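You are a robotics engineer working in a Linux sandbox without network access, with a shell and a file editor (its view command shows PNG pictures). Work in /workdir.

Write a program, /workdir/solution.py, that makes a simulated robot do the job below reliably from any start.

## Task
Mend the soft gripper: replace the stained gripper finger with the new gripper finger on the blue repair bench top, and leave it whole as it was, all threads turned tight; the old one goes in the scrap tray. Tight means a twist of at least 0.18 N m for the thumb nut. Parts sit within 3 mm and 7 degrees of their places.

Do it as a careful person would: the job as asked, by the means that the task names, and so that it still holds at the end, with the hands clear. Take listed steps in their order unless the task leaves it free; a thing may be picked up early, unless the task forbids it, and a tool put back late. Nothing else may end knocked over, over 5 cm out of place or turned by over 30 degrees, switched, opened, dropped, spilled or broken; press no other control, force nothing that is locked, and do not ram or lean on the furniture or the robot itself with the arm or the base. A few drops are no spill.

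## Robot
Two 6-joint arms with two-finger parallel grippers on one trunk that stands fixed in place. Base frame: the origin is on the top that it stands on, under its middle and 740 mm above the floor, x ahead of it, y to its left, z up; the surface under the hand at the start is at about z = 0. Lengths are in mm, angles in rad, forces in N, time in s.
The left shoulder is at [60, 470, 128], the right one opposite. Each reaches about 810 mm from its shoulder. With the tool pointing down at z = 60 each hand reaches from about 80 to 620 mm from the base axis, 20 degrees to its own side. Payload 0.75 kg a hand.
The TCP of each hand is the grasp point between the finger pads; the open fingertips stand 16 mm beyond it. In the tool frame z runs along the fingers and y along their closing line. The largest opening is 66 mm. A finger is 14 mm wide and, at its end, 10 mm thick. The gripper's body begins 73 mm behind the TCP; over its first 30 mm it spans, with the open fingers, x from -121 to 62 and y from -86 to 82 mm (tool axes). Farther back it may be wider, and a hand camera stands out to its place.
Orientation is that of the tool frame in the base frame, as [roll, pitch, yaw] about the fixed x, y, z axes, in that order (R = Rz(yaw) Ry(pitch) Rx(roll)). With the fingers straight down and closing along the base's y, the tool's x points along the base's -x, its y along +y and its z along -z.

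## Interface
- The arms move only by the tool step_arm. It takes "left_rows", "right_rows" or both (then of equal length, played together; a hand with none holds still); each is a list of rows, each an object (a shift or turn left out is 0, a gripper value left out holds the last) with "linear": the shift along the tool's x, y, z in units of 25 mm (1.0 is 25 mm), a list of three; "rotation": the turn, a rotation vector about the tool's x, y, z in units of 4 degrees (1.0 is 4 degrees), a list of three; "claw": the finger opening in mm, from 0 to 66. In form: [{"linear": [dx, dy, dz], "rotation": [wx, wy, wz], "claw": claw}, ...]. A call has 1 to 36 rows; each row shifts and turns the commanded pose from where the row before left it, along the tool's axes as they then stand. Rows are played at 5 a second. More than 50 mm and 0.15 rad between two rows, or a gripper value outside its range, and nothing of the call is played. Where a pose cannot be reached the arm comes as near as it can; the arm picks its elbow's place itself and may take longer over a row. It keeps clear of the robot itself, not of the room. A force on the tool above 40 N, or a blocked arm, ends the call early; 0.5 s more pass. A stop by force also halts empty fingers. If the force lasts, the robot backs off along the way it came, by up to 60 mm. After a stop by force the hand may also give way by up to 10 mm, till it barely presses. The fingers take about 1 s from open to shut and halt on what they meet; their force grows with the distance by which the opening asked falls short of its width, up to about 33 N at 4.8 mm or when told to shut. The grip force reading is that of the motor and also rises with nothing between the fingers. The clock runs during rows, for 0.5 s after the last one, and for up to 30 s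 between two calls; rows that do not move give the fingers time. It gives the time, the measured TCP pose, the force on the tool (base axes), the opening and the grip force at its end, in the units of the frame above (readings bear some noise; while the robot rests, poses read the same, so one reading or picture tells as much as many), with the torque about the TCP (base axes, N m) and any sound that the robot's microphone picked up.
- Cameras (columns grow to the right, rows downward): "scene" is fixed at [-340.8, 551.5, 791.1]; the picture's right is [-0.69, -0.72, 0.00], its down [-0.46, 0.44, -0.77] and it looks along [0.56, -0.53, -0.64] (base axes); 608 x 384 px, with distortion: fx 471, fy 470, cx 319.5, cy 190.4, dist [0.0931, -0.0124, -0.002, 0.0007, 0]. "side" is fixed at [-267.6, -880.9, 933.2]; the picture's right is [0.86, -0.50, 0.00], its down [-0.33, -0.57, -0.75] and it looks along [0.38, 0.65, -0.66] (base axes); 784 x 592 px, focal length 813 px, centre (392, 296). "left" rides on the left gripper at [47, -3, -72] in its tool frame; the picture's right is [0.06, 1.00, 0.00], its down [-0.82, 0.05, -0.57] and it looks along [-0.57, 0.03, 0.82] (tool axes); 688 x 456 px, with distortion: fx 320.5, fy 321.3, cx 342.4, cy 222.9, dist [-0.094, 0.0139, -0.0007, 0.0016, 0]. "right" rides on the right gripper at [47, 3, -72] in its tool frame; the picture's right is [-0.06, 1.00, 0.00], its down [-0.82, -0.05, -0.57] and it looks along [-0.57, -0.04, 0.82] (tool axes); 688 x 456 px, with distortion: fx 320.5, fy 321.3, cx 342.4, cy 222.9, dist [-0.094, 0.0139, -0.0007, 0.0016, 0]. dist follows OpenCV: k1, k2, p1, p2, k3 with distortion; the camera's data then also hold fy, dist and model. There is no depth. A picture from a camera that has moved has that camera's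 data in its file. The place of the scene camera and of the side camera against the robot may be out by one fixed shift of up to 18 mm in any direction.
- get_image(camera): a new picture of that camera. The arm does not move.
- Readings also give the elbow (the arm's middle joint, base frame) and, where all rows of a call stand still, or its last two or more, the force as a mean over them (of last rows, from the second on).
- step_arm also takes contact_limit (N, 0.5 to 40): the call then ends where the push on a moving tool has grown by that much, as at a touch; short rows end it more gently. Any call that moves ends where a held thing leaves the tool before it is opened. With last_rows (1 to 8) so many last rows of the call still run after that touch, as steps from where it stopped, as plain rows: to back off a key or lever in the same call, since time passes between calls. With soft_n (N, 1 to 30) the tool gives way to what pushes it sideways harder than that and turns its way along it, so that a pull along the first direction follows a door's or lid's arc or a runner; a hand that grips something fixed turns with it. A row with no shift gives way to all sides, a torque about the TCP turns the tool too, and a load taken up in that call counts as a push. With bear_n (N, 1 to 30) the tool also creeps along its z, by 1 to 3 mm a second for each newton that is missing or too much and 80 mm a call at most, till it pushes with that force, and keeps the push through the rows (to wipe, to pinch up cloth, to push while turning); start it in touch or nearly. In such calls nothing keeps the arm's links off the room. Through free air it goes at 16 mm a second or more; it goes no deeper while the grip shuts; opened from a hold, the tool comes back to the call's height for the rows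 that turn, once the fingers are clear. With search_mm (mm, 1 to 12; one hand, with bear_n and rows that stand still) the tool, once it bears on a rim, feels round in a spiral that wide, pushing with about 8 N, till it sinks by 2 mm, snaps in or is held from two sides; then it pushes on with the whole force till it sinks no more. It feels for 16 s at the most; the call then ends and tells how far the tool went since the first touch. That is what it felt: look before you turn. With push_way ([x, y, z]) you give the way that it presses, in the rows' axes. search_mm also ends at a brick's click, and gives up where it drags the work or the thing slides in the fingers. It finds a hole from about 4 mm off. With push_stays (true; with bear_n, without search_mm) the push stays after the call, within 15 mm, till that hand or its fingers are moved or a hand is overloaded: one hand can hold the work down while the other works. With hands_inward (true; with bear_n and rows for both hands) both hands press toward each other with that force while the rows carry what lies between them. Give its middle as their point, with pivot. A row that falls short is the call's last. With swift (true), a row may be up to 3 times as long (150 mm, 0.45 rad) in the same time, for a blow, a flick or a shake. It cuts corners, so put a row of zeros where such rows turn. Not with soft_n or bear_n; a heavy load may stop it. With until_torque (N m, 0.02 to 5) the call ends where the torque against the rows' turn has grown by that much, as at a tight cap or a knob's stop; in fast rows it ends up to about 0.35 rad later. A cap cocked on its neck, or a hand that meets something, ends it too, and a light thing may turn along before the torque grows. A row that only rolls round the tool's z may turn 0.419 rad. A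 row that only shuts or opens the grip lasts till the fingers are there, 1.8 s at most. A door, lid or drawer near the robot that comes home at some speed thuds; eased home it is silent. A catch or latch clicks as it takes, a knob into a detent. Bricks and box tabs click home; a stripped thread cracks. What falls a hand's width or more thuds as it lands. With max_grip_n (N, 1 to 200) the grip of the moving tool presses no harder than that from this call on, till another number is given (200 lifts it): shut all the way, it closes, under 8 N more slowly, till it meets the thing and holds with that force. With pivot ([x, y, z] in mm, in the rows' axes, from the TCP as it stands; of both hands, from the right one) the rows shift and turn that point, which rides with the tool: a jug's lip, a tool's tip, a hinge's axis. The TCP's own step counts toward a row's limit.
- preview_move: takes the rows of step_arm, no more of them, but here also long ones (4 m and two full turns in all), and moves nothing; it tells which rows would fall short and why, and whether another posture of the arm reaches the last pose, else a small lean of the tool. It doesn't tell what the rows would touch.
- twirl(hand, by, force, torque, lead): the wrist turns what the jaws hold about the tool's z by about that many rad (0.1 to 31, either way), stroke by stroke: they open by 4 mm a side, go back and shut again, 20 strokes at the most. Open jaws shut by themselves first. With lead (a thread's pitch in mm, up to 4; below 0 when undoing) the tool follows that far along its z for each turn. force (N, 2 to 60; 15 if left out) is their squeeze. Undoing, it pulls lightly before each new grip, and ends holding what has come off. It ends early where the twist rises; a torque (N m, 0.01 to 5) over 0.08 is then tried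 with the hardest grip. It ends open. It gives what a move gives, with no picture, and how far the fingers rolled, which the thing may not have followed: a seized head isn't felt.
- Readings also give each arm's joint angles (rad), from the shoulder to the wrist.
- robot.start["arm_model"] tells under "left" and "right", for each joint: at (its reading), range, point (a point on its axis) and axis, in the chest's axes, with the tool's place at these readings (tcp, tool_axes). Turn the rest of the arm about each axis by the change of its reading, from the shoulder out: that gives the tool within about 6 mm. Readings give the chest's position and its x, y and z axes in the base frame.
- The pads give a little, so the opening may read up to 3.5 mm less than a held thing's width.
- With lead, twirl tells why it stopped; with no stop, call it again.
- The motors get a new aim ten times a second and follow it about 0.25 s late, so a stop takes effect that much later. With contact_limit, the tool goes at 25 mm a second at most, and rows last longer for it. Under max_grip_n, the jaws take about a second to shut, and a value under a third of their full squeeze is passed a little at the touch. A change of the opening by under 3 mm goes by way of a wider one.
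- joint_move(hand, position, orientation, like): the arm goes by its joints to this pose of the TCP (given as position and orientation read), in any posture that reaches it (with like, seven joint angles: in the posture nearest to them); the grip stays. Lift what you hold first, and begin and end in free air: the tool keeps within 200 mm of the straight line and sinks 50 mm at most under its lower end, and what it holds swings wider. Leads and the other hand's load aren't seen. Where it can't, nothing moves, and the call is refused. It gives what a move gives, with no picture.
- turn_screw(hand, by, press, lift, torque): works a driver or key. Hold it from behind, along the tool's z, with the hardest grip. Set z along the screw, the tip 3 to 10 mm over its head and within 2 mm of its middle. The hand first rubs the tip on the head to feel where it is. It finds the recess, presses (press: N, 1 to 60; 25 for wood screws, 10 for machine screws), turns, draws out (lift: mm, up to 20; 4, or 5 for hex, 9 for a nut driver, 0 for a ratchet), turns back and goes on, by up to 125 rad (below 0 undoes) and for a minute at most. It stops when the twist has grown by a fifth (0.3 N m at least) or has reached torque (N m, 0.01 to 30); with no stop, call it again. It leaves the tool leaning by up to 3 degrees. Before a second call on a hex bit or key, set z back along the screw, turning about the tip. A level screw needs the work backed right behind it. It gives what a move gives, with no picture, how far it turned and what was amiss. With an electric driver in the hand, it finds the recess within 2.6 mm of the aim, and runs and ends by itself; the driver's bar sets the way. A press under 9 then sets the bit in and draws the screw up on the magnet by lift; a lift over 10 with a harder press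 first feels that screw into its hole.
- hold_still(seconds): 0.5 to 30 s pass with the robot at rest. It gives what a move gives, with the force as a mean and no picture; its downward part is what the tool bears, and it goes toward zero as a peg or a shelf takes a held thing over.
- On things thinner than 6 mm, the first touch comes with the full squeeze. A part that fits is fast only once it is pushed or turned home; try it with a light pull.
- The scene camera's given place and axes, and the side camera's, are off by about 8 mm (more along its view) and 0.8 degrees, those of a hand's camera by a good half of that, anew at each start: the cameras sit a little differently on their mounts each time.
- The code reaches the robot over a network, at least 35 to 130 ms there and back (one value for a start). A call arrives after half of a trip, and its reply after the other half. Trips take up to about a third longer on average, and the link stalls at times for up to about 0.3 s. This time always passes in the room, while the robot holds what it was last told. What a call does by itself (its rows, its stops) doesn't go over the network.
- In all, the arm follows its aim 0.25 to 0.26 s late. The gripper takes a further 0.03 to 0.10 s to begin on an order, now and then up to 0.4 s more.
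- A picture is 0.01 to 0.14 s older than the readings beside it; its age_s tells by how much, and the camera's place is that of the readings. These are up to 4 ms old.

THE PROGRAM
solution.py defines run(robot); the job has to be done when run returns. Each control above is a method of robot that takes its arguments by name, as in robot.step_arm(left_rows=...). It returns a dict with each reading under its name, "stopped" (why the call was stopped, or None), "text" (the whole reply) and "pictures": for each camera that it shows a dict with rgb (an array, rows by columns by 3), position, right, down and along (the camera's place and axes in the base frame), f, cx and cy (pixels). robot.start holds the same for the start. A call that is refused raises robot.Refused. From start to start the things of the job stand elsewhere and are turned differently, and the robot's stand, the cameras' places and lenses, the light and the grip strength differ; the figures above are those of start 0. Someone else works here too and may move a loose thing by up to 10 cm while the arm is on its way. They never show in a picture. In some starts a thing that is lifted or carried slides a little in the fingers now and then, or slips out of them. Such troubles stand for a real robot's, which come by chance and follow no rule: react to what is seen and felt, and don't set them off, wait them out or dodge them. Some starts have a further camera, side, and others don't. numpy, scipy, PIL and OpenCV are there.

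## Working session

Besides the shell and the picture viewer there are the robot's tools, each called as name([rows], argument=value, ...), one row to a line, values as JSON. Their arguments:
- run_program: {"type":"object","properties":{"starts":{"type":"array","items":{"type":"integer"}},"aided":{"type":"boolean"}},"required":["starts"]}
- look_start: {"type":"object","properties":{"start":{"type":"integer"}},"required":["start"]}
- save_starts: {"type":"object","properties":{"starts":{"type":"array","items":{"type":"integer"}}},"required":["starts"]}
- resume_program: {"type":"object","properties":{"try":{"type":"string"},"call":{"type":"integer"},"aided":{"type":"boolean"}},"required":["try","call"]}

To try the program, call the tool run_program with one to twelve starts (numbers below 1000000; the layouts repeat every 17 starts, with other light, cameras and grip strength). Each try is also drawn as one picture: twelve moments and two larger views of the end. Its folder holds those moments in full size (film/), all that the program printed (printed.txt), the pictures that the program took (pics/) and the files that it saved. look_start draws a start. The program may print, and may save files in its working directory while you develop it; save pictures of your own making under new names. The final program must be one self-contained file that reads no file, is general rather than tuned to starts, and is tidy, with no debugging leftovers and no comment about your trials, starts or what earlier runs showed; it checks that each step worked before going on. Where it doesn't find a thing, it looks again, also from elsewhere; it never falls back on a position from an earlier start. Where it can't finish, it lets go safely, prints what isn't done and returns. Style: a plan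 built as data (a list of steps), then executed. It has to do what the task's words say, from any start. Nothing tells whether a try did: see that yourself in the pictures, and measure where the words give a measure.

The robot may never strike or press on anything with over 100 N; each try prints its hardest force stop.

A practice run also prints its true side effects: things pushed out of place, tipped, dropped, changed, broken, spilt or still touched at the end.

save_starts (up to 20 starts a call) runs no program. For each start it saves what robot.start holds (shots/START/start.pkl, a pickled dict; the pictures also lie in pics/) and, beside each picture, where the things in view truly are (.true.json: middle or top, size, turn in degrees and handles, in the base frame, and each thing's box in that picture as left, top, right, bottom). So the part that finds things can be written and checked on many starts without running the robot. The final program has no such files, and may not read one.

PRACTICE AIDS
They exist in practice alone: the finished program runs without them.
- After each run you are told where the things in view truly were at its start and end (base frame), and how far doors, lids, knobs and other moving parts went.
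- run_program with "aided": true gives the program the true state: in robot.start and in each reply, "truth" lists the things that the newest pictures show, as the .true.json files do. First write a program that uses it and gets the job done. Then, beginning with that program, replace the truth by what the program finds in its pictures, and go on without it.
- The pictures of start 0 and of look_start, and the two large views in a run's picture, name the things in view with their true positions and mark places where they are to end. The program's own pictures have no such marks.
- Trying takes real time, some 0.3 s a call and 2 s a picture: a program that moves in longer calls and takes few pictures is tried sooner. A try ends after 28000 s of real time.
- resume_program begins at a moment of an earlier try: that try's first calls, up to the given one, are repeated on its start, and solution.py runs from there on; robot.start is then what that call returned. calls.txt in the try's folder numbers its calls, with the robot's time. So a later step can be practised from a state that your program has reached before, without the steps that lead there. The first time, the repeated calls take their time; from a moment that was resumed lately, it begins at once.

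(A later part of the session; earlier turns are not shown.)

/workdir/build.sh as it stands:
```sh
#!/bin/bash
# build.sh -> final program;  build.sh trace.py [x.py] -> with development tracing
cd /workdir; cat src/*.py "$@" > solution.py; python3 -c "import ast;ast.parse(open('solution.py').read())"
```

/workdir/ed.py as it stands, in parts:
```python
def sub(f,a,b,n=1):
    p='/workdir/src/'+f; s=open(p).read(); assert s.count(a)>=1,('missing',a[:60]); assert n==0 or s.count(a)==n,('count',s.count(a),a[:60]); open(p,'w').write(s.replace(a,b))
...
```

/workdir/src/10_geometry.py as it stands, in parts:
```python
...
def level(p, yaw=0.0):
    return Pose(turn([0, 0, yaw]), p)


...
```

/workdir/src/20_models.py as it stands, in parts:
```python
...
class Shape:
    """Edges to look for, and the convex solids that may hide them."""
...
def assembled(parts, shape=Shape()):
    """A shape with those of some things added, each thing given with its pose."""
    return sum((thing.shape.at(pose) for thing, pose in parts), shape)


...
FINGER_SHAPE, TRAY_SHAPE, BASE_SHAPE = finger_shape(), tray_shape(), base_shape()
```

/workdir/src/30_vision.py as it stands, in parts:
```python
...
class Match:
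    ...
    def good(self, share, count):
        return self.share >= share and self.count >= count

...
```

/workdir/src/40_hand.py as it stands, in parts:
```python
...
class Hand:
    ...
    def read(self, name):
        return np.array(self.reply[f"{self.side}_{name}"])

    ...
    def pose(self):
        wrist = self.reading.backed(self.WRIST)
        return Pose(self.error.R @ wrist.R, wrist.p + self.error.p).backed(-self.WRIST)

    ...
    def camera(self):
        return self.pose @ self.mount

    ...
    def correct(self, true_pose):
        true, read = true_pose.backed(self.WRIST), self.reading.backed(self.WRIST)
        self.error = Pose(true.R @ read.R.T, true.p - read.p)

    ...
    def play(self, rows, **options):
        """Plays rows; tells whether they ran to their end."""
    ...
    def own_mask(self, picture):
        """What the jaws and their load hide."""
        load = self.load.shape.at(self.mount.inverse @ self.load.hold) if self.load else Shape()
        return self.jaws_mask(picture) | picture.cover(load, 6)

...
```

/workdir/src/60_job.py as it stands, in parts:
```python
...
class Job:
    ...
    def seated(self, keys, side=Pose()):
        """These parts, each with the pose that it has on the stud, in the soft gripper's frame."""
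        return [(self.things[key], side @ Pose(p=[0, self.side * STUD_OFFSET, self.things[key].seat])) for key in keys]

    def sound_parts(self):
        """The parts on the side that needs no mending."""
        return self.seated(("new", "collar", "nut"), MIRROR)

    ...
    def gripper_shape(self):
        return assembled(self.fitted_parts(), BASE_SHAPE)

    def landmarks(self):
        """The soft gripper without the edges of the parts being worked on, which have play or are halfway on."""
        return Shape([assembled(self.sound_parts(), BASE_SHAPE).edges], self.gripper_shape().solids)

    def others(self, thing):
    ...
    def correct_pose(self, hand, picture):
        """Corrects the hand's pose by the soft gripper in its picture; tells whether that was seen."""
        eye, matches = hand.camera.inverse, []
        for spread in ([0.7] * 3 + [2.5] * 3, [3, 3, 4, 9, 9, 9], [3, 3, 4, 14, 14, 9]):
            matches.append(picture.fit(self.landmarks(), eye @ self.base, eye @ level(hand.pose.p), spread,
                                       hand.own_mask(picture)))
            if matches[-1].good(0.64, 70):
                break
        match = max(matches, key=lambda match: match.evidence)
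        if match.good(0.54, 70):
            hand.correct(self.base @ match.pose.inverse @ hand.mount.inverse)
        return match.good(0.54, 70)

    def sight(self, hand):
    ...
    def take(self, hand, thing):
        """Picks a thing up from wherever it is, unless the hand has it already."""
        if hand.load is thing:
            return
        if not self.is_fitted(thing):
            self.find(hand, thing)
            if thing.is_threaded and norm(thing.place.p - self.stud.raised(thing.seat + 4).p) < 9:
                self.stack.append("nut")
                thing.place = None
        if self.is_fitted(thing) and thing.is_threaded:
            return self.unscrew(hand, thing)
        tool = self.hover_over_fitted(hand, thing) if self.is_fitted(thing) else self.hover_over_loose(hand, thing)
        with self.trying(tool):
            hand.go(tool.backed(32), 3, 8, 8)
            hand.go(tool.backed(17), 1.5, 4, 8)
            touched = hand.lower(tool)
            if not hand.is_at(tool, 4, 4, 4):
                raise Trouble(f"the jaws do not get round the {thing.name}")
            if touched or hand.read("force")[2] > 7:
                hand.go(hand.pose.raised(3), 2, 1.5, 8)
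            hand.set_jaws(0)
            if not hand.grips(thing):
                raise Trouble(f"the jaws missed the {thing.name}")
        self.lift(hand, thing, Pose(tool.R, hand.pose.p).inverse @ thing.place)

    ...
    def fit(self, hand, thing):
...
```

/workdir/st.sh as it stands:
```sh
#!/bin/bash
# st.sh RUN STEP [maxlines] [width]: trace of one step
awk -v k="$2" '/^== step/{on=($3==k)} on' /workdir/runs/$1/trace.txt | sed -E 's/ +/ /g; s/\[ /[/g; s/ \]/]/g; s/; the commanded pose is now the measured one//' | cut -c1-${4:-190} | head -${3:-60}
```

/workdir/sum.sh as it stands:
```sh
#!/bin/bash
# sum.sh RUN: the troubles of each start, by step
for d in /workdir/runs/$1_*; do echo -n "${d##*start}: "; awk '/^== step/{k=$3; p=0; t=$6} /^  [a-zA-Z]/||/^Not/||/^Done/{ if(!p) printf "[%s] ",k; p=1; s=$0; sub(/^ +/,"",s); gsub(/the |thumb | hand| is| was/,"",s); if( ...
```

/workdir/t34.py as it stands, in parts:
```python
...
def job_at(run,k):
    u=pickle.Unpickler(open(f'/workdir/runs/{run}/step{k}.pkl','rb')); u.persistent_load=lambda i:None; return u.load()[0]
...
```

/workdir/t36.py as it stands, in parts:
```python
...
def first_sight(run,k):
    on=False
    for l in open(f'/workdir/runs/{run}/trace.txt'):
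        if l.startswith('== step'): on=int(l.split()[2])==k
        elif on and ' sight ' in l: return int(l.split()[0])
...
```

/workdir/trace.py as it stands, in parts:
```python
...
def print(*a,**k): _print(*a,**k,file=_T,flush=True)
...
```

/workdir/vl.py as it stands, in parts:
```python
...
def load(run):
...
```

```bash
cd /workdir && ./st.sh 029_start128 12 34 200; cat src/50_things*
```

```text
== step 12 call 170 t=314 put the collar back
 171 317s shift l [190. 310. 220.] gap [-5.2 2.8 -14.] [1.5 0.4 -0.4] F[1.3 -1.4 1.5] Tz0.02 w51.3/0
 172 319s shift r [224.2 -163.5 220.] gap [-3.8 1.4 0.2] [-0. 0.4 0.3] F[-1. -2.9 -2.1] Tz0.00 w50.9/0
 173 319s locate collar 0.92/72 0.91/72 0.62/79 0.74/70 0.65/77 0.47/83 0.43/85 [284.2 -163.1 6.6] 0.0 tilt 1.6 
 174 319s grasp [284.2 -163.1 19.6] yaw 0 lean 0 open 47 room 30.4
 175 321s jaws 47.39971204812744 [228. -164.7 220.1] F[-1.9 -2.1 -1.1] Tz0.03 w46.7/0
 176 323s shift r [284.2 -163.1 130.] gap [0.3 -0.9 -2.4] [-0.3 -0. 0.1] F[0.7 -0.1 2.1] Tz0.02 w46.7/0
 177 324s shift r [284.2 -163.1 74.6] gap [-0.6 -0.2 0.6] [0.1 0.3 -0.] F[-0.3 0.9 1.8] Tz-0.01 w46.7/0
 178 324s locate collar 0.86/71 0.87/71 0.56/76 0.47/78 0.63/70 0.43/82 0.46/85 [282.4 -162.2 8.] 120.0 tilt 1.4 
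 179 324s grasp [282.4 -162.2 21.] yaw 0 lean 0 open 47 room 28.6
 180 327s shift r [282.4 -162.2 53.] gap [-0.2 -0.2 -0.1] [0.2 -0.2 0.1] F[1. 0.9 2.7] Tz0.01 w46.7/0
 181 329s shift r [282.4 -162.2 38.] gap [1.4 -0.6 1.] [0.1 -0.1 -0.2] F[0.5 0.2 1.7] Tz0.00 w46.7/0
 182 331s lower r [282.4 -162.2 21.] gap [0.2 -0.5 -0.4] [-0.1 -0.1 -0.1] F[0.1 1.3 1.3] Tz-0.04 w46.7/0
 183 332s jaws 0 [281.9 -162.2 20.4] F[0.4 0.9 1.] Tz-0.05 w0.0/23
 the jaws missed the collar
 184 334s jaws 12.0 [281.6 -162.7 20.] F[0.8 1.3 0.3] Tz0.00 w11.6/0
 185 336s shift r [281.6 -162.7 130.] gap [-1.7 -0.9 4.5] [0.4 0.1 0.2] F[0.3 0.7 -2.8] Tz-0.01 w11.6/0
 186 338s jaws 66.0 [283.1 -161.7 126.3] F[-0.2 0.3 -2.] Tz0.01 w66.0/0
 187 340s shift r [222.4 -162.2 220.] gap [-2.2 -3.3 -2.9] [0.1 -0. -0.1] F[0.9 0.7 -2.5] Tz0.06 w66.0/0
 188 340s locate collar 0.00/72 0.89/76 0.67/70 0.70/70 0.71/70 0.67/71 0.52/83 [313.3 -249.9 6.6] 50.0 tilt 1.8 
 189 342s shift r [253.3 -249.9 220.] gap [-0.1 -0.8 -2.8] [-0.7 0.3 -0.1] F[1.8 3.1 2.2] Tz-0.04 w66.0/0
 190 342s locate collar 0.92/72 0.93/72 0.67/79 0.73/70 0.73/77 0.54/81 0.46/85 [313.3 -253.5 9.3] 30.0 tilt 2.0 
 191 342s grasp [313.3 -253.5 22.3] yaw 0 lean 0 open 47 room 53.4
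 192 344s jaws 47.39971204812744 [253.2 -249.3 222.7] F[2.4 1.3 -0.7] Tz0.01 w47.0/0
 193 346s shift r [313.3 -253.5 130.] gap [1. 1. 0.8] [0.1 -0. 0.1] F[0.2 0. 1.3] Tz0.00 w47.0/0
 194 348s shift r [313.3 -253.5 77.3] gap [0.6 0.1 -1.5] [-0.1 -0.1 0.1] F[1.6 0.3 1.9] Tz-0.01 w47.0/0
 195 348s locate collar 0.86/71 0.87/70 0.55/75 0.67/70 0.49/78 0.39/82 0.49/85 [311.9 -250.5 8.3] 10.0 tilt 1.6 
 196 348s grasp [311.9 -250.5 21.3] yaw 0 lean 0 open 47 room 52.0
 197 351s shift r [311.9 -250.5 53.3] gap [-0.1 -0.9 0.4] [-0.1 -0.1 0.3] F[0. -0.3 2.3] Tz0.00 w47.0/0
 198 352s shift r [311.9 -250.5 38.3] gap [0.3 -0.5 -0.7] [-0.1 -0.2 0.1] F[0.5 1. 1.7] Tz-0.02 w47.0/0
 199 354s lower r [311.9 -250.5 21.3] gap [0.4 0.8 -0.1] [-0. 0.2 -0.2] F[-0.5 1.2 1.4] Tz-0.04 w47.0/0
 200 355s jaws 0 [311.1 -251.6 20.] F[0. 0.4 4.5] Tz-0.01 w26.5/33
 201 357s shift r [311.1 -251.6 38.7] gap [0.9 0.7 1.9] [0.3 -0.3 0.1] F[0. -0.1 -3.2] Tz0.02 w26.5/33
 202 357s locate collar 0.82/55 [311.1 -252.4 23.] 0.2 tilt 1.2 hold [-0.7 0.2 0.8] [0.8 0.8] 


# ------------------------------------------------------------------------------------------------ things

UP, DOWN, LEFT, RIGHT = (0, 0, 1), (0, 0, -1), (0, 1, 0), (0, -1, 0)
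GRIP_HEIGHT = 20.0  # of the TCP above the underside of what it holds


def attitudes(rolls, pitches, step):
    """Groups of rotation matrices: for each roll, every pitch and heading."""
    return [Rotation.from_euler("xyz", list(product([roll], pitches, range(0, 360, step))), degrees=True).as_matrix()
            for roll in rolls]


@dataclass(eq=False)
class Thing:
    name: str
    shape: Shape
    colour: str
    width: float
    middle: tuple  # in its own frame, as are the next two
    grips: tuple  # points that the jaws can close on; the first is the one to work with
    ups: tuple  # the sides that may be up when it is put down
    attitudes: list  # how it may come to lie
    seat: float = 0.0  # the height of its underside on the soft gripper
    is_round: bool = False
    is_threaded: bool = False
    pad: Shape = None
    place: Pose = None  # where it is known to be
    lost_at: np.ndarray = None  # where to look first if its place is not known
    hold: Pose = None  # how it sits in the tool frame while it is held
    hold_is_seen: bool = False
    was_dragged: bool = False

    @property
    def grasp(self):
        """The tool's pose in the thing's frame for working with it."""
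        return downward([*self.grips[0][:2], GRIP_HEIGHT])

    @property
    def is_well_held(self):
        offset = self.hold(self.grasp.p)
        return (self.hold_is_seen and (abs(offset) < [3.5 if self.is_round else 8, 3.5, 5]).all()
                and slope(-self.hold.R[:, 2]) < (4 if self.is_threaded else 8))

    def found_at(self, pose):
        """Notes its place. The tray, and a round thing that stands almost level, are taken to stand level."""
        lean = slope(pose.R[:, 2])
        if not self.grips:
            pose = level([*pose.p[:2], 0], pose.yaw)
        if self.is_round and lean > 90 and DOWN in self.ups:
            pose, lean = pose @ Pose().turned_about(self.middle, [180, 0, 0]), 180 - lean
        if self.is_round and not 10 < lean < 170:
            pose = Pose(turn([180 * (lean > 90), 0, 0]), pose(self.middle)) @ Pose(p=np.negative(self.middle))
        self.place = pose

    def looks(self):
        """Pairs of the corners that show its colour and a group of attitudes. If a finger lies with its black pad
        up, that may hide either side of its tip."""
        corners = self.shape.corners
        yield from ((corners, group) for group in self.attitudes)
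        for sides in ([], [0], [20], [0, 20]) if self.pad else ():
            shown = np.where(np.isin(corners[:, 2:], sides), np.maximum(corners, [PAD_END, -np.inf, -np.inf]), corners)
            pad_up = attitudes([90 * np.sign(self.pad.corners[0, 1])], [-14], 4)[0]
            yield from ((shown, group) for group in np.array_split(pad_up, 3))

    def guesses(self, picture, camera, pixels, highest):
        """The poses in which it would show an outline most like this one, on the bench or up to that much higher."""
        fits = [picture.outline_poses(pixels, camera, corners - self.middle, group, height)
                for corners, group in self.looks() for height in sorted({0, highest})]
        fits = fits[:1] + sorted(fits[1:], key=lambda fit: fit[0])[:7]
        size = np.ptp(pixels, axis=0).max()
        return [pose @ Pose(p=np.negative(self.middle)) for misfit, pose in fits if misfit < 0.2 * size]

    def shape_from(self, eye):
        """Its shape with the lines along which its round sides turn away from an eye, given in its own frame."""
        limbs, distance = [], norm(eye[:2])
        for corners in self.shape.solids if self.is_round else ():
            radius, low, high = norm(corners[0, :2]), corners[0, 2], corners[-1, 2]
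            for side in (-1, 1) if distance > 2 * radius else ():
                x, y, _ = turn([0, 0, heading(eye) + side * np.degrees(np.arccos(radius / distance))])[:, 0] * radius
                limbs.append(line((x, y, low), (x, y, high), 1.5 * norm(eye) / distance))
        return self.shape + Shape(limbs)

    def pad_from(self, eye):
        """Its black pad if that faces an eye, given in its own frame."""
        faces_eye = self.pad and not self.shape.hides(self.pad.corners.mean(0)[None], eye)[0]
        return self.pad if faces_eye else Shape()

    def slid(self):
        """Ways that it may sit after sliding between the jaws."""
        return [self.hold.turned_about(self.hold(self.grips[0]), [0, pitch, 0]).moved([0, 0, depth])
                for pitch, depth in ((0, 0), (0, 8), *product((-15, 15, -35, 35, -55, 55, -80, 80), [5]))]

    def grasps(self, yaw):
        """Tool poses for taking it where it lies, each with a cost and the width between the jaws. A round thing
        that stands level leaves the heading free; the given one is then preferred. A finger that lies on its side
        is taken by its upper half, so that it can be stood on its lower edge."""
        R, body = self.place.R, self.place(self.shape.edges[:, :3])
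        is_free = self.is_round and abs(R[2, 2]) > 0.95
        frame = turn([0, 0, yaw if is_free else heading(R[:, 2 if self.is_round else 0])])
        if not self.is_round and slope(R[:, 2]) < 8:
            frame = R
        is_up = min(slope(R @ up) for up in self.ups) < 15
        pitches = [0] if is_up or not self.is_round else [0, 16, -30, *Hand.PITCHES]
        deepest = 1 if not is_up and not self.is_round and abs(R[2, 1]) > 0.9 else 12
        for (rank, grip), turned, pitch in product(enumerate(self.grips), range(-180, 180, 15 if is_free else 180),
                                                   pitches):
            point, tilt = self.place(grip), np.radians(pitch)
            depth = (point[2] - body[:, 2].min() - 4 - 7 * abs(np.sin(tilt))) / np.cos(tilt)
            tool = (Pose(frame, point) @ downward([0, 0, 0], turned) @ Pose(turn([0, pitch, 0]))
                    @ Pose(p=[5 * np.sin(tilt), 0, min(depth, deepest) - 16]))
            x, y, _ = tool.inverse(body).T
            low, high = y[abs(x) < 12].min(), y[abs(x) < 12].max()
            left_over = self.levelling(tool.inverse @ self.place)[1]
            cost = 40 * rank + abs(turned) / 10 + abs(pitch) / 5 + max(left_over, 15)
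            for aside, short in product((0, -5, 5) if self.is_round else [0], (0, 5)):
                yield cost + 6 * abs(aside) + 8 * short, tool @ Pose(p=[aside, (low + high) / 2, -short]), high - low

    def levelling(self, hold):
        """The hand's lean that brings the thing nearest to standing right, and the tilt that it is left with."""
        options = []
        for up in self.ups:
            way = -hold.R @ up
            pitch, roll = -np.degrees(np.arctan2(way[0], way[2])), Hand.ROLLS[int(slope(way) > 135)]
            leans = [turn([0, angle, 0]) for angle in (np.clip(pitch, *Hand.PITCHES), *Hand.PITCHES)]
            leans += [turn([angle, 0, 0]) for angle in (-roll, roll) if not self.is_round and slope(way) > 50]
            options += [(lean, slope(lean @ way)) for lean in leans]
        return min(options, key=lambda option: option[1] + norm(turn_of(option[0])) / 5)


def things_for(side):
    """The things of the job, for a stained finger on that side (+1 or -1) of the soft gripper."""
    facing = Pose() if side < 0 else MIRROR
    finger = dict(shape=FINGER_SHAPE.at(facing), pad=PAD_SHAPE.at(facing), width=32, middle=(-43.5, -side, 10),
                  grips=[(x, -side * y, 10) for x, y in ((4, 0), (-32, 2.5), (-52, 5), (-72, 7.5))], seat=30,
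                  attitudes=attitudes((0, 180), [0], 4) + attitudes(range(0, 360, 30), (-25, -12, 0, 12, 25), 6))
    return dict(
        nut=Thing("thumb nut", NUT_SHAPE, "brass", 26, (0, 0, 8), [(0, 0, 11)], [UP],
                  attitudes((0, 180, 90, 48, 25, 70, 115, 135, 155), [0], 10), 64, is_round=True, is_threaded=True),
        collar=Thing("collar", COLLAR_SHAPE, "blue", 28, (0, 0, 7), [(0, 0, 7)], [UP, DOWN],
                     attitudes((0, 90, 18, 36, 54, 72), [0], 10), 50, is_round=True),
        old=Thing("stained finger", colour="brown", ups=[UP, DOWN, LEFT, RIGHT], **finger),
        new=Thing("new finger", colour="green", ups=[UP], **finger),
        tray=Thing("scrap tray", TRAY_SHAPE, "red", 130, (0, 0, 15), [], [UP], attitudes([0], [0], 3)))
```

```bash
cd /workdir && cat ed.py && cat > e.py <<'E'
exec(open('ed.py').read())
sub(J,'''        """The soft gripper without the edges of the parts being worked on, which have play or are halfway on."""
        return Shape([assembled(self.sound_parts(), BASE_SHAPE).edges], self.gripper_shape().solids)
''','''        """The soft gripper without the edges of the parts that may have been loosened, which have play."""
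        untouched = self.seated(["old"] if "old" in self.stack else []) + self.sound_parts()
        return Shape([assembled(untouched, BASE_SHAPE).edges], self.gripper_shape().solids)
''')
sub(J,'''            if matches[-1].good(0.64, 70):
                break
        match = max(matches, key=lambda match: match.evidence)
        if match.good(0.54, 70):
            hand.correct(self.base @ match.pose.inverse @ hand.mount.inverse)
        return match.good(0.54, 70)
''','''            if matches[-1].good(0.64, 50):
                break
        match = max(matches, key=lambda match: match.evidence)
        is_seen = match.good(0.54, 70) or match.good(0.64, 50)
        if is_seen:
            hand.correct(self.base @ match.pose.inverse @ hand.mount.inverse)
        return is_seen
''')
sub(T,'''depth = (point[2] - body[:, 2].min() - 4 - 7 * abs(np.sin(tilt))) / np.cos(tilt)''','''depth = (((point - body) @ frame[:, 2]).max() - 4 - 7 * abs(np.sin(tilt))) / np.cos(tilt)''')
E
python e.py && ./build.sh trace.py && cat > t38.py <<'E'
exec(open('t36.py').read().split("if __name__=='__main__':\n  ims")[0])
for s in range(124,136):
    run=f'029_start{s}'
    L,P=load(run+'/'); job=job_at(run,5); h=job.hands['right']; c=[c for c in P if c.tag==first_sight(run,5)][0]; h.reply=c.read
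    eye=h.camera.inverse; mask=h.own_mask(c); at=eye@level(h.pose.p)
    m=c.fit(job.landmarks(),eye@job.base,at,[.7]*3+[2.5]*3,mask); print(s,m.share,m.count)
E
python t38.py; grep -h -A1 " lower" runs/02[239]*/trace.txt | grep -B1 "jaws 0" | awk '/lower/{match($0,/F\[[^]]*\]/); a=substr($0,RSTART,RLENGTH)} /jaws 0/{match($0,/F\[[^]]*\]/); b=substr($0,RSTART,RLENGTH); gsub(/[F\[\]]/,"",a); gsub(/[F\[\]]/,"",b); split(a,x," "); split(b,y," "); printf "%s>%s ",x[3],y[3]}'
```

```text
def sub(f,a,b,n=1):
    p='/workdir/src/'+f; s=open(p).read(); assert s.count(a)>=1,('missing',a[:60]); assert n==0 or s.count(a)==n,('count',s.count(a),a[:60]); open(p,'w').write(s.replace(a,b))
H,J,T,V,M,G,PL='40_hand.py','60_job.py','50_things.py','30_vision.py','20_models.py','10_geometry.py','70_plan.py'
124 0.855417882211231 247
125 0.8565955517175668 241
126 0.8338824133372975 244
127 0.8691570282296586 246
128 0.8550180878423332 242
129 0.8528592227604872 242
130 0.8368391572611177 242
131 0.8339519894920936 245
132 0.8531613714197386 246
133 0.8400591172832266 248
134 0.8426192816879163 247
135 0.842251967208981 243
2.1>8.9 2.6>5.3 4.4>10.4 1.4>3.8 0.4>3.8 2.6>4. 2.5>2.1 -0.4>1. 1.6>4.6 1.4>4.5 1.7>6. 1.7>5.6 1.>5. 2.>4. 1.1>2.2 0.5>3.7 1.8>7. 1.4>6.1 1.6>3.9 1.6>3.8 2.6>5.4 1.8>4.3 1.9>5.6 1.9>5.5 2.3>6.8 0.7>4.5 1.9>8.5 2.>3.7 0.7>6.2 0.7>8.1 1.7>4.7 1.4>2.7 2.1>3.6 2.1>6.3 2.3>6.6 0.9>3.2 1.2>2.3 0.4>6.1 1.9>4.7 1.4>5.7 1.2>2.9 1.6>0.9 0.8>6. 1.5>3.7 1.5>3.7 1.6>4.9 2.>5.1 1.6>8.6 1.7>7.6 1.7>2.5 1.3>3.8 1.9>1.8 1.6>8.6 0.8>4.9 1.8>5. 1.3>3.4 -0.4>-0.3 5.8>18.9 0.9>5. 0.8>6.3 0.6>1.4 1.3>7. 1.6>5.3 2.>4.1 1.2>8. 0.8>5.7 2.2>4. 1.7>0.9 0.7>7.3 0.7>1.1 1.9>3.3 1.4>6. 0.5>7.4 2.2>1. 1.>6.1 1.>6.8 1.9>3.3 2.2>3.6 2.3>3.8 1.3>4.4 2.2>5.5 1.8>3.8 1.9>4.4 1.6>4.6 0.8>3.9 1.>6.8 2.>4.3 2.1>2.5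 2.>4.7 1.6>7.9 2.2>3.8 1.9>4.6 1.9>5.4 1.6>7.1 2.9>6.3 1.8>4.8 1.7>1.9 2.3>5.9 2.>5.2 1.5>2.7 2.5>4.1 2.4>6.4 1.9>7.9 1.5>0.8 1.>2.8 2.2>7. 2.4>6.7 2.3>3.2 1.4>3.8 2.3>6.3 2.4>3.5 1.5>2.3 1.3>3.3 2.7>5.1 0.2>6.4 0.9>1. 2.1>6.1 1.8>2.7 1.4>5. 2.4>6.2 1.4>5.6 1.4>5.2 2.>9. 2.2>5.4 2.2>4.3 2.2>7.6 -0.6>1.8 1.7>4.5 2.>6.2 2.7>7.2 0.7>6.9 1.3>6.5 2.1>1.2 0.6>5.9 1.3>3.3 2.2>6.4 2.2>4.6 2.1>6.4 1.5>5.9 2.2>6.1 0.8>5.2 1.8>5.2 1.7>2. 2.1>6.2 1.4>4.2 1.9>6.7 1.3>0.9 1.8>4.8 2.3>7.5 1.2>6.1 1.4>2.3 1.2>3.7 2.1>9.2 3.1>4.2 1.5>6.3 0.9>5. 0.6>5.3 2.>9.3 1.8>3. 2.5>9.4 1.8>7.4 2.3>6.1 1.2>8.9 2.4>2.2 1.8>2.8 1.3>1. 1.4>4.5 2.>4.4 2.2>4.5 1.8>3.4 2.1>7.1 1.5>9.5 1.1>5.8 1.8>4.9 2.5>-0.2 2.4>4.8 1.>3.7 1.8>8.4 1.>5.6 1.5>8.9 0.4>6.9 1.9>7.7 1.3>6.1 1.8>4.2 1.4>4.8 2.2>7.1 0.7>6. 1.6>4.5 
```

```bash
cd /workdir && sed -i 's/if touched or hand.read("force")\[2\] > 7:/if touched or hand.read("force")[2] > 5:/' src/60_job.py && ./build.sh trace.py && grep -n 'force")\[2\] > 5' solution.py && rm -rf src_030 && cp -r src src_030
```

```text
1152:            if touched or hand.read("force")[2] > 5:
```

run_program(starts=[136,137,138,139,140,141,142,143,144,145,146,147])

```text
start 136: the program ran to its end; ended at 559 s after 335 calls; force stops 0; side effects: none; picture: runs/030_start136/film.png
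truly, at the start (base frame, mm): gripper finger middle [139.0, 37.0, 40.0], turned 90.0 degrees; gripper finger middle [216.0, 254.0, 10.0], turned 141.0 degrees; clamp collar middle [182.0, 38.0, 57.0], turned -90.0 degrees; clamp collar middle [182.0, -38.0, 57.0], turned -90.0 degrees; thumb nut middle [182.0, 38.0, 72.0], turned -90.0 degrees; thumb nut middle [182.0, -38.0, 72.0], turned -90.0 degrees; stained gripper finger middle [138.0, -37.0, 40.0], turned -90.0 degrees; grip scrap top [120.0, -280.0, 4.0], turned -90.0 degrees; leaflet middle [486.0, 320.0, 133.0], turned -84.0 degrees; scrap tray middle [120.0, -280.0, 15.0], turned -90.0 degrees
truly, at the end (base frame, mm): gripper finger middle [139.0, 37.0, 40.0], turned 90.0 degrees; gripper finger middle [138.0, -37.0, 40.0], turned -90.0 degrees; clamp collar middle [182.0, 38.0, 57.0], turned -90.0 degrees; clamp collar middle [182.0, -39.0, 57.0], turned 179.0 degrees; thumb nut middle [182.0, 38.0, 72.0], turned -114.0 degrees; thumb nut middle [182.0, -38.0, 72.0], turned -153.0 degrees; stained gripper finger middle [129.0, -277.0, 14.0], turned -91.0 degrees; grip scrap top [120.0, -280.0, 4.0], turned -90.0 degrees; scrap tray middle [120.0, -280.0, 15.0], turned -90.0 degrees; leaflet middle [486.0, 320.0, 133.0], turned -84.0 degrees
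Done: the new finger is fitted, both thumb nuts are tight, and the stained finger lies in the scrap tray.

start 137: the program ran to its end; ended at 714 s after 425 calls; force stops 0; side effects: none; picture: runs/030_start137/film.png
truly, at the start (base frame, mm): gripper finger middle [138.0, 37.0, 40.0], turned 90.0 degrees; gripper finger middle [170.0, 170.0, 10.0], turned 66.0 degrees; clamp collar middle [182.0, 38.0, 57.0], turned -90.0 degrees; clamp collar middle [182.0, -38.0, 57.0], turned -90.0 degrees; thumb nut middle [182.0, 38.0, 72.0], turned -90.0 degrees; thumb nut middle [182.0, -38.0, 72.0], turned -90.0 degrees; stained gripper finger middle [138.0, -37.0, 40.0], turned -90.0 degrees; grip scrap top [120.0, -280.0, 4.0], turned -90.0 degrees; leaflet middle [486.0, 252.0, 133.0], turned -83.0 degrees; scrap tray middle [120.0, -280.0, 15.0], turned -90.0 degrees
truly, at the end (base frame, mm): gripper finger middle [138.0, 37.0, 40.0], turned 90.0 degrees; gripper finger middle [138.0, -36.0, 40.0], turned -90.0 degrees; clamp collar middle [182.0, 38.0, 57.0], turned -90.0 degrees; clamp collar middle [182.0, -39.0, 57.0], turned -162.0 degrees; thumb nut middle [182.0, 38.0, 72.0], turned -113.0 degrees; thumb nut middle [182.0, -38.0, 72.0], turned -143.0 degrees; stained gripper finger middle [117.0, -274.0, 14.0], turned -92.0 degrees; grip scrap top [120.0, -280.0, 4.0], turned -90.0 degrees; scrap tray middle [120.0, -280.0, 15.0], turned -90.0 degrees; leaflet middle [486.0, 252.0, 133.0], turned -83.0 degrees
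Done: the new finger is fitted, both thumb nuts are tight, and the stained finger lies in the scrap tray.

start 138: the program ran to its end; ended at 613 s after 374 calls; force stops 0; side effects: none; picture: runs/030_start138/film.png
truly, at the start (base frame, mm): gripper finger middle [139.0, 37.0, 40.0], turned 90.0 degrees; gripper finger middle [291.0, 162.0, 10.0], turned 77.0 degrees; clamp collar middle [182.0, 38.0, 57.0], turned -90.0 degrees; clamp collar middle [182.0, -38.0, 57.0], turned -90.0 degrees; thumb nut middle [182.0, 38.0, 72.0], turned -90.0 degrees; thumb nut middle [182.0, -38.0, 72.0], turned -90.0 degrees; stained gripper finger middle [138.0, -37.0, 40.0], turned -90.0 degrees; grip scrap top [120.0, -280.0, 4.0], turned -90.0 degrees; scrap tray middle [120.0, -280.0, 15.0], turned -90.0 degrees; leaflet middle [485.0, 359.0, 133.0], turned -91.0 degrees
truly, at the end (base frame, mm): gripper finger middle [139.0, 37.0, 40.0], turned 90.0 degrees; gripper finger middle [138.0, -38.0, 40.0], turned -89.0 degrees; clamp collar middle [182.0, 38.0, 57.0], turned -90.0 degrees; clamp collar middle [182.0, -38.0, 57.0], turned -133.0 degrees; thumb nut middle [182.0, 38.0, 72.0], turned -112.0 degrees; thumb nut middle [182.0, -38.0, 72.0], turned -120.0 degrees; stained gripper finger middle [116.0, -277.0, 14.0], turned -88.0 degrees; grip scrap top [120.0, -280.0, 4.0], turned -90.0 degrees; scrap tray middle [120.0, -280.0, 15.0], turned -90.0 degrees; leaflet middle [485.0, 359.0, 133.0], turned -91.0 degrees
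Done: the new finger is fitted, both thumb nuts are tight, and the stained finger lies in the scrap tray.

start 139: the program ran to its end; ended at 621 s after 372 calls; force stops 0; side effects: none; picture: runs/030_start139/film.png
truly, at the start (base frame, mm): gripper finger middle [139.0, 37.0, 40.0], turned 90.0 degrees; gripper finger middle [46.0, 310.0, 10.0], turned 121.0 degrees; clamp collar middle [182.0, 38.0, 57.0], turned -90.0 degrees; clamp collar middle [182.0, -38.0, 57.0], turned -90.0 degrees; thumb nut middle [182.0, 38.0, 72.0], turned -90.0 degrees; thumb nut middle [182.0, -38.0, 72.0], turned -90.0 degrees; stained gripper finger middle [138.0, -37.0, 40.0], turned -90.0 degrees; grip scrap top [120.0, -280.0, 4.0], turned -90.0 degrees; leaflet middle [423.0, 210.0, 133.0], turned -89.0 degrees; scrap tray middle [120.0, -280.0, 15.0], turned -90.0 degrees
truly, at the end (base frame, mm): gripper finger middle [139.0, 37.0, 40.0], turned 90.0 degrees; gripper finger middle [138.0, -37.0, 40.0], turned -90.0 degrees; clamp collar middle [182.0, 38.0, 57.0], turned -90.0 degrees; clamp collar middle [182.0, -38.0, 57.0], turned 135.0 degrees; thumb nut middle [182.0, 38.0, 72.0], turned -113.0 degrees; thumb nut middle [182.0, -38.0, 72.0], turned -152.0 degrees; stained gripper finger middle [129.0, -282.0, 14.0], turned -89.0 degrees; grip scrap top [120.0, -280.0, 4.0], turned -90.0 degrees; scrap tray middle [120.0, -280.0, 15.0], turned -90.0 degrees; leaflet middle [423.0, 210.0, 133.0], turned -89.0 degrees
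Done: the new finger is fitted, both thumb nuts are tight, and the stained finger lies in the scrap tray.

start 140: the program ran to its end; ended at 608 s after 369 calls; force stops 0; side effects: none; picture: runs/030_start140/film.png
truly, at the start (base frame, mm): gripper finger middle [139.0, 37.0, 40.0], turned 90.0 degrees; gripper finger middle [101.0, 242.0, 10.0], turned 129.0 degrees; clamp collar middle [182.0, 38.0, 57.0], turned -90.0 degrees; clamp collar middle [182.0, -38.0, 57.0], turned -90.0 degrees; thumb nut middle [182.0, 38.0, 72.0], turned -90.0 degrees; thumb nut middle [182.0, -38.0, 72.0], turned -90.0 degrees; stained gripper finger middle [138.0, -37.0, 40.0], turned -90.0 degrees; grip scrap top [120.0, -280.0, 4.0], turned -90.0 degrees; leaflet middle [410.0, 310.0, 133.0], turned -86.0 degrees; scrap tray middle [120.0, -280.0, 15.0], turned -90.0 degrees
truly, at the end (base frame, mm): gripper finger middle [139.0, 37.0, 40.0], turned 90.0 degrees; gripper finger middle [139.0, -38.0, 40.0], turned -90.0 degrees; clamp collar middle [182.0, 38.0, 57.0], turned -90.0 degrees; clamp collar middle [183.0, -38.0, 57.0], turned 178.0 degrees; thumb nut middle [182.0, 38.0, 72.0], turned -112.0 degrees; thumb nut middle [182.0, -38.0, 72.0], turned -140.0 degrees; stained gripper finger middle [125.0, -280.0, 14.0], turned -90.0 degrees; grip scrap top [120.0, -280.0, 4.0], turned -90.0 degrees; scrap tray middle [120.0, -280.0, 15.0], turned -90.0 degrees; leaflet middle [410.0, 310.0, 133.0], turned -86.0 degrees
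Done: the new finger is fitted, both thumb nuts are tight, and the stained finger lies in the scrap tray.

start 141: the program ran to its end; ended at 560 s after 347 calls; force stops 0; side effects: none; picture: runs/030_start141/film.png
truly, at the start (base frame, mm): gripper finger middle [139.0, 37.0, 40.0], turned 90.0 degrees; gripper finger middle [203.0, 308.0, 10.0], turned -109.0 degrees; clamp collar middle [182.0, 38.0, 57.0], turned -90.0 degrees; clamp collar middle [182.0, -38.0, 57.0], turned -90.0 degrees; thumb nut middle [182.0, 38.0, 72.0], turned -90.0 degrees; thumb nut middle [182.0, -38.0, 72.0], turned -90.0 degrees; stained gripper finger middle [138.0, -37.0, 40.0], turned -90.0 degrees; grip scrap top [120.0, -280.0, 4.0], turned -90.0 degrees; scrap tray middle [120.0, -280.0, 15.0], turned -90.0 degrees; leaflet middle [456.0, 346.0, 133.0], turned -102.0 degrees
truly, at the end (base frame, mm): gripper finger middle [139.0, 37.0, 40.0], turned 90.0 degrees; gripper finger middle [138.0, -37.0, 40.0], turned -90.0 degrees; clamp collar middle [182.0, 38.0, 57.0], turned -90.0 degrees; clamp collar middle [181.0, -38.0, 57.0], turned -120.0 degrees; thumb nut middle [182.0, 38.0, 72.0], turned -113.0 degrees; thumb nut middle [182.0, -38.0, 72.0], turned -138.0 degrees; stained gripper finger middle [102.0, -293.0, 14.0], turned -85.0 degrees; grip scrap top [120.0, -280.0, 4.0], turned -90.0 degrees; scrap tray middle [120.0, -280.0, 15.0], turned -90.0 degrees; leaflet middle [456.0, 346.0, 133.0], turned -102.0 degrees
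Done: the new finger is fitted, both thumb nuts are tight, and the stained finger lies in the scrap tray.

start 142: the program ran to its end; ended at 607 s after 385 calls; force stops 0; side effects: none; picture: runs/030_start142/film.png
truly, at the start (base frame, mm): gripper finger middle [139.0, 37.0, 40.0], turned 90.0 degrees; gripper finger middle [61.0, 305.0, 10.0], turned 79.0 degrees; clamp collar middle [182.0, 38.0, 57.0], turned -90.0 degrees; clamp collar middle [182.0, -38.0, 57.0], turned -90.0 degrees; thumb nut middle [182.0, 38.0, 72.0], turned -90.0 degrees; thumb nut middle [182.0, -38.0, 72.0], turned -90.0 degrees; stained gripper finger middle [138.0, -37.0, 40.0], turned -90.0 degrees; grip scrap top [120.0, -280.0, 4.0], turned -90.0 degrees; scrap tray middle [120.0, -280.0, 15.0], turned -90.0 degrees; leaflet middle [451.0, 326.0, 133.0], turned -102.0 degrees
truly, at the end (base frame, mm): gripper finger middle [139.0, 37.0, 40.0], turned 90.0 degrees; gripper finger middle [138.0, -38.0, 40.0], turned -89.0 degrees; clamp collar middle [182.0, 38.0, 57.0], turned -90.0 degrees; clamp collar middle [182.0, -38.0, 57.0], turned -167.0 degrees; thumb nut middle [182.0, 38.0, 72.0], turned -112.0 degrees; thumb nut middle [182.0, -38.0, 72.0], turned -138.0 degrees; stained gripper finger middle [118.0, -281.0, 14.0], turned -89.0 degrees; grip scrap top [120.0, -280.0, 4.0], turned -90.0 degrees; scrap tray middle [120.0, -280.0, 15.0], turned -90.0 degrees; leaflet middle [451.0, 326.0, 133.0], turned -102.0 degrees
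Done: the new finger is fitted, both thumb nuts are tight, and the stained finger lies in the scrap tray.

start 143: the program ran to its end; ended at 554 s after 333 calls; force stops 0; side effects: none; picture: runs/030_start143/film.png
truly, at the start (base frame, mm): gripper finger middle [139.0, 87.0, 40.0], turned 90.0 degrees; gripper finger middle [139.0, 271.0, 10.0], turned 30.0 degrees; clamp collar middle [182.0, 88.0, 57.0], turned -90.0 degrees; clamp collar middle [182.0, 12.0, 57.0], turned -90.0 degrees; thumb nut middle [182.0, 88.0, 72.0], turned -90.0 degrees; thumb nut middle [182.0, 12.0, 72.0], turned -90.0 degrees; stained gripper finger middle [139.0, 13.0, 40.0], turned -90.0 degrees; grip scrap top [120.0, -230.0, 4.0], turned -90.0 degrees; scrap tray middle [120.0, -230.0, 15.0], turned -90.0 degrees; leaflet middle [501.0, 390.0, 133.0], turned -89.0 degrees
truly, at the end (base frame, mm): gripper finger middle [139.0, 87.0, 40.0], turned 90.0 degrees; gripper finger middle [138.0, 14.0, 40.0], turned -91.0 degrees; clamp collar middle [182.0, 88.0, 57.0], turned -90.0 degrees; clamp collar middle [183.0, 12.0, 57.0], turned 180.0 degrees; thumb nut middle [182.0, 88.0, 72.0], turned -112.0 degrees; thumb nut middle [182.0, 12.0, 72.0], turned -140.0 degrees; stained gripper finger middle [130.0, -228.0, 14.0], turned -90.0 degrees; grip scrap top [120.0, -230.0, 4.0], turned -90.0 degrees; scrap tray middle [120.0, -230.0, 15.0], turned -90.0 degrees; leaflet middle [501.0, 390.0, 133.0], turned -89.0 degrees
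Done: the new finger is fitted, both thumb nuts are tight, and the stained finger lies in the scrap tray.

start 144: the program ran to its end; ended at 549 s after 316 calls; force stops 0; side effects: none; picture: runs/030_start144/film.png
truly, at the start (base frame, mm): gripper finger middle [139.0, 37.0, 40.0], turned 90.0 degrees; gripper finger middle [92.0, 246.0, 10.0], turned 92.0 degrees; clamp collar middle [182.0, 38.0, 57.0], turned -90.0 degrees; clamp collar middle [182.0, -38.0, 57.0], turned -90.0 degrees; thumb nut middle [182.0, 38.0, 72.0], turned -90.0 degrees; thumb nut middle [182.0, -38.0, 72.0], turned -90.0 degrees; stained gripper finger middle [138.0, -37.0, 40.0], turned -90.0 degrees; grip scrap top [120.0, -280.0, 4.0], turned -90.0 degrees; leaflet middle [449.0, 244.0, 133.0], turned -79.0 degrees; scrap tray middle [120.0, -280.0, 15.0], turned -90.0 degrees
truly, at the end (base frame, mm): gripper finger middle [139.0, 37.0, 40.0], turned 90.0 degrees; gripper finger middle [138.0, -37.0, 40.0], turned -90.0 degrees; clamp collar middle [182.0, 38.0, 57.0], turned -90.0 degrees; clamp collar middle [182.0, -37.0, 57.0], turned -117.0 degrees; thumb nut middle [182.0, 38.0, 72.0], turned -113.0 degrees; thumb nut middle [182.0, -38.0, 72.0], turned -162.0 degrees; stained gripper finger middle [114.0, -279.0, 14.0], turned -88.0 degrees; grip scrap top [120.0, -280.0, 4.0], turned -90.0 degrees; scrap tray middle [120.0, -280.0, 15.0], turned -90.0 degrees; leaflet middle [449.0, 244.0, 133.0], turned -79.0 degrees
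Done: the new finger is fitted, both thumb nuts are tight, and the stained finger lies in the scrap tray.

start 145: the program ran to its end; ended at 667 s after 400 calls; force stops 0; side effects: none; picture: runs/030_start145/film.png
truly, at the start (base frame, mm): gripper finger middle [139.0, 87.0, 40.0], turned 90.0 degrees; gripper finger middle [217.0, 272.0, 10.0], turned -162.0 degrees; clamp collar middle [182.0, 88.0, 57.0], turned -90.0 degrees; clamp collar middle [182.0, 12.0, 57.0], turned -90.0 degrees; thumb nut middle [182.0, 88.0, 72.0], turned -90.0 degrees; thumb nut middle [182.0, 12.0, 72.0], turned -90.0 degrees; stained gripper finger middle [139.0, 13.0, 40.0], turned -90.0 degrees; grip scrap top [120.0, -230.0, 4.0], turned -90.0 degrees; leaflet middle [436.0, 321.0, 133.0], turned -93.0 degrees; scrap tray middle [120.0, -230.0, 15.0], turned -90.0 degrees
truly, at the end (base frame, mm): gripper finger middle [139.0, 87.0, 40.0], turned 90.0 degrees; gripper finger middle [139.0, 14.0, 40.0], turned -91.0 degrees; clamp collar middle [182.0, 88.0, 57.0], turned -90.0 degrees; clamp collar middle [182.0, 13.0, 57.0], turned -122.0 degrees; thumb nut middle [182.0, 88.0, 72.0], turned -110.0 degrees; thumb nut middle [182.0, 12.0, 72.0], turned 178.0 degrees; stained gripper finger middle [122.0, -229.0, 14.0], turned -91.0 degrees; grip scrap top [120.0, -230.0, 4.0], turned -90.0 degrees; scrap tray middle [120.0, -230.0, 15.0], turned -90.0 degrees; leaflet middle [436.0, 321.0, 133.0], turned -93.0 degrees
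Done: the new finger is fitted, both thumb nuts are tight, and the stained finger lies in the scrap tray.

start 146: the program ran to its end; ended at 607 s after 362 calls; force stops 0; side effects: none; picture: runs/030_start146/film.png
truly, at the start (base frame, mm): gripper finger middle [139.0, 37.0, 40.0], turned 90.0 degrees; gripper finger middle [95.0, 153.0, 10.0], turned -58.0 degrees; clamp collar middle [182.0, 38.0, 57.0], turned -90.0 degrees; clamp collar middle [182.0, -38.0, 57.0], turned -90.0 degrees; thumb nut middle [182.0, 38.0, 72.0], turned -90.0 degrees; thumb nut middle [182.0, -38.0, 72.0], turned -90.0 degrees; stained gripper finger middle [138.0, -37.0, 40.0], turned -90.0 degrees; grip scrap top [120.0, -280.0, 4.0], turned -90.0 degrees; leaflet middle [457.0, 223.0, 133.0], turned -87.0 degrees; scrap tray middle [120.0, -280.0, 15.0], turned -90.0 degrees
truly, at the end (base frame, mm): gripper finger middle [139.0, 37.0, 40.0], turned 90.0 degrees; gripper finger middle [138.0, -36.0, 40.0], turned -91.0 degrees; clamp collar middle [182.0, 38.0, 57.0], turned -90.0 degrees; clamp collar middle [181.0, -38.0, 57.0], turned -180.0 degrees; thumb nut middle [182.0, 38.0, 72.0], turned -113.0 degrees; thumb nut middle [182.0, -38.0, 72.0], turned -169.0 degrees; stained gripper finger middle [125.0, -278.0, 14.0], turned -89.0 degrees; grip scrap top [120.0, -280.0, 4.0], turned -90.0 degrees; scrap tray middle [120.0, -280.0, 15.0], turned -90.0 degrees; leaflet middle [457.0, 223.0, 133.0], turned -87.0 degrees
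Done: the new finger is fitted, both thumb nuts are tight, and the stained finger lies in the scrap tray.

start 147: the program ran to its end; ended at 541 s after 320 calls; force stops 0; side effects: none; picture: runs/030_start147/film.png
truly, at the start (base frame, mm): gripper finger middle [139.0, 37.0, 40.0], turned 90.0 degrees; gripper finger middle [41.0, 224.0, 10.0], turned -180.0 degrees; clamp collar middle [182.0, 38.0, 57.0], turned -90.0 degrees; clamp collar middle [182.0, -38.0, 57.0], turned -90.0 degrees; thumb nut middle [182.0, 38.0, 72.0], turned -90.0 degrees; thumb nut middle [182.0, -38.0, 72.0], turned -90.0 degrees; stained gripper finger middle [138.0, -37.0, 40.0], turned -90.0 degrees; grip scrap top [120.0, -280.0, 4.0], turned -90.0 degrees; leaflet middle [391.0, 344.0, 133.0], turned -87.0 degrees; scrap tray middle [120.0, -280.0, 15.0], turned -90.0 degrees
truly, at the end (base frame, mm): gripper finger middle [139.0, 37.0, 40.0], turned 90.0 degrees; gripper finger middle [139.0, -38.0, 40.0], turned -89.0 degrees; clamp collar middle [182.0, 38.0, 57.0], turned -90.0 degrees; clamp collar middle [182.0, -39.0, 57.0], turned 166.0 degrees; thumb nut middle [182.0, 38.0, 72.0], turned -112.0 degrees; thumb nut middle [182.0, -38.0, 72.0], turned -135.0 degrees; stained gripper finger middle [124.0, -281.0, 14.0], turned -90.0 degrees; grip scrap top [120.0, -280.0, 4.0], turned -90.0 degrees; leaflet middle [391.0, 344.0, 133.0], turned -87.0 degrees; scrap tray middle [120.0, -280.0, 15.0], turned -90.0 degrees
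Done: the new finger is fitted, both thumb nuts are tight, and the stained finger lies in the scrap tray.
```

```bash
cd /workdir && ./sum.sh 030; grep -h "torque" runs/030*/trace.txt | awk '{printf "%s ",$4}'; echo; ls runs/030_start137
```

```text
136: [17] Done: new finger fitted, both ; t=555
137: [12] jaws missed collar; [13] right stopped on its way; [17] Done: new finger fitted, both ; t=710
138: [5] nut has slipped out; [17] Done: new finger fitted, both ; t=609
139: [17] Done: new finger fitted, both ; t=618
140: [6] nut has slipped out; [11] new finger has slipped out; [17] Done: new finger fitted, both ; t=604
141: [17] Done: new finger fitted, both ; t=556
142: [6] nut has slipped out; [17] Done: new finger fitted, both ; t=604
143: [17] Done: new finger fitted, both ; t=551
144: [17] Done: new finger fitted, both ; t=545
145: [6] right stopped on its way; [17] Done: new finger fitted, both ; t=663
146: [17] Done: new finger fitted, both ; t=604
147: [17] Done: new finger fitted, both ; t=538
4 320 320 320 320 320 in 320 0.23 0.272 0.268 0.35 0.168 0.213 0.245 0.285 0.285 0.345 4 320 320 320 320 320 in 320 0.14 0.175 0.165 0.188 0.26 0.318 0.345 0.158 0.18 0.238 0.258 0.258 0.31 4 320 320 320 320 320 in 320 0.188 0.2 0.2 0.23 0.292 0.32 0.353 0.168 0.183 0.21 0.248 0.278 0.308 4 320 320 320 320 320 in 320 0.125 0.175 0.24 0.25 0.325 0.358 0.145 0.192 0.18 0.228 0.262 0.28 0.315 4 320 320 320 320 320 in 320 0.16 0.168 0.215 0.21 0.185 0.285 0.312 0.36 0.162 0.16 0.19 0.238 0.268 0.29 4 320 320 320 320 320 in 320 0.162 0.185 0.152 0.202 0.218 0.28 0.332 0.335 0.383 0.155 0.183 0.238 0.24 0.275 0.338 4 320 320 320 320 320 in 320 0.185 0.24 0.25 0.3 0.365 0.14 0.208 0.215 0.238 0.268 0.29 4 320 320 320 320 320 in 320 0.178 0.21 0.23 0.288 0.348 0.212 0.198 0.242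 0.255 0.322 4 320 320 320 320 320 in 320 0.21 0.248 0.262 0.32 0.408 0.205 0.208 0.26 0.26 0.305 4 320 320 320 320 320 320 in 320 0.185 0.235 0.278 0.348 0.14 0.137 0.165 0.21 0.265 0.29 4 4 320 320 320 320 320 in 320 0.152 0.183 0.242 0.252 0.305 0.315 0.382 0.16 0.202 0.218 0.248 0.258 0.308 4 320 320 320 320 320 in 320 0.158 0.23 0.27 0.363 0.185 0.215 0.24 0.288 0.302 
calls.txt
film
film.png
log.pkl
pics
printed.txt
solution.py
step0.pkl
step1.pkl
step10.pkl
step11.pkl
step12.pkl
step13.pkl
step14.pkl
step15.pkl
step16.pkl
step17.pkl
step2.pkl
step3.pkl
step4.pkl
step5.pkl
step6.pkl
step7.pkl
step8.pkl
step9.pkl
trace.txt
```

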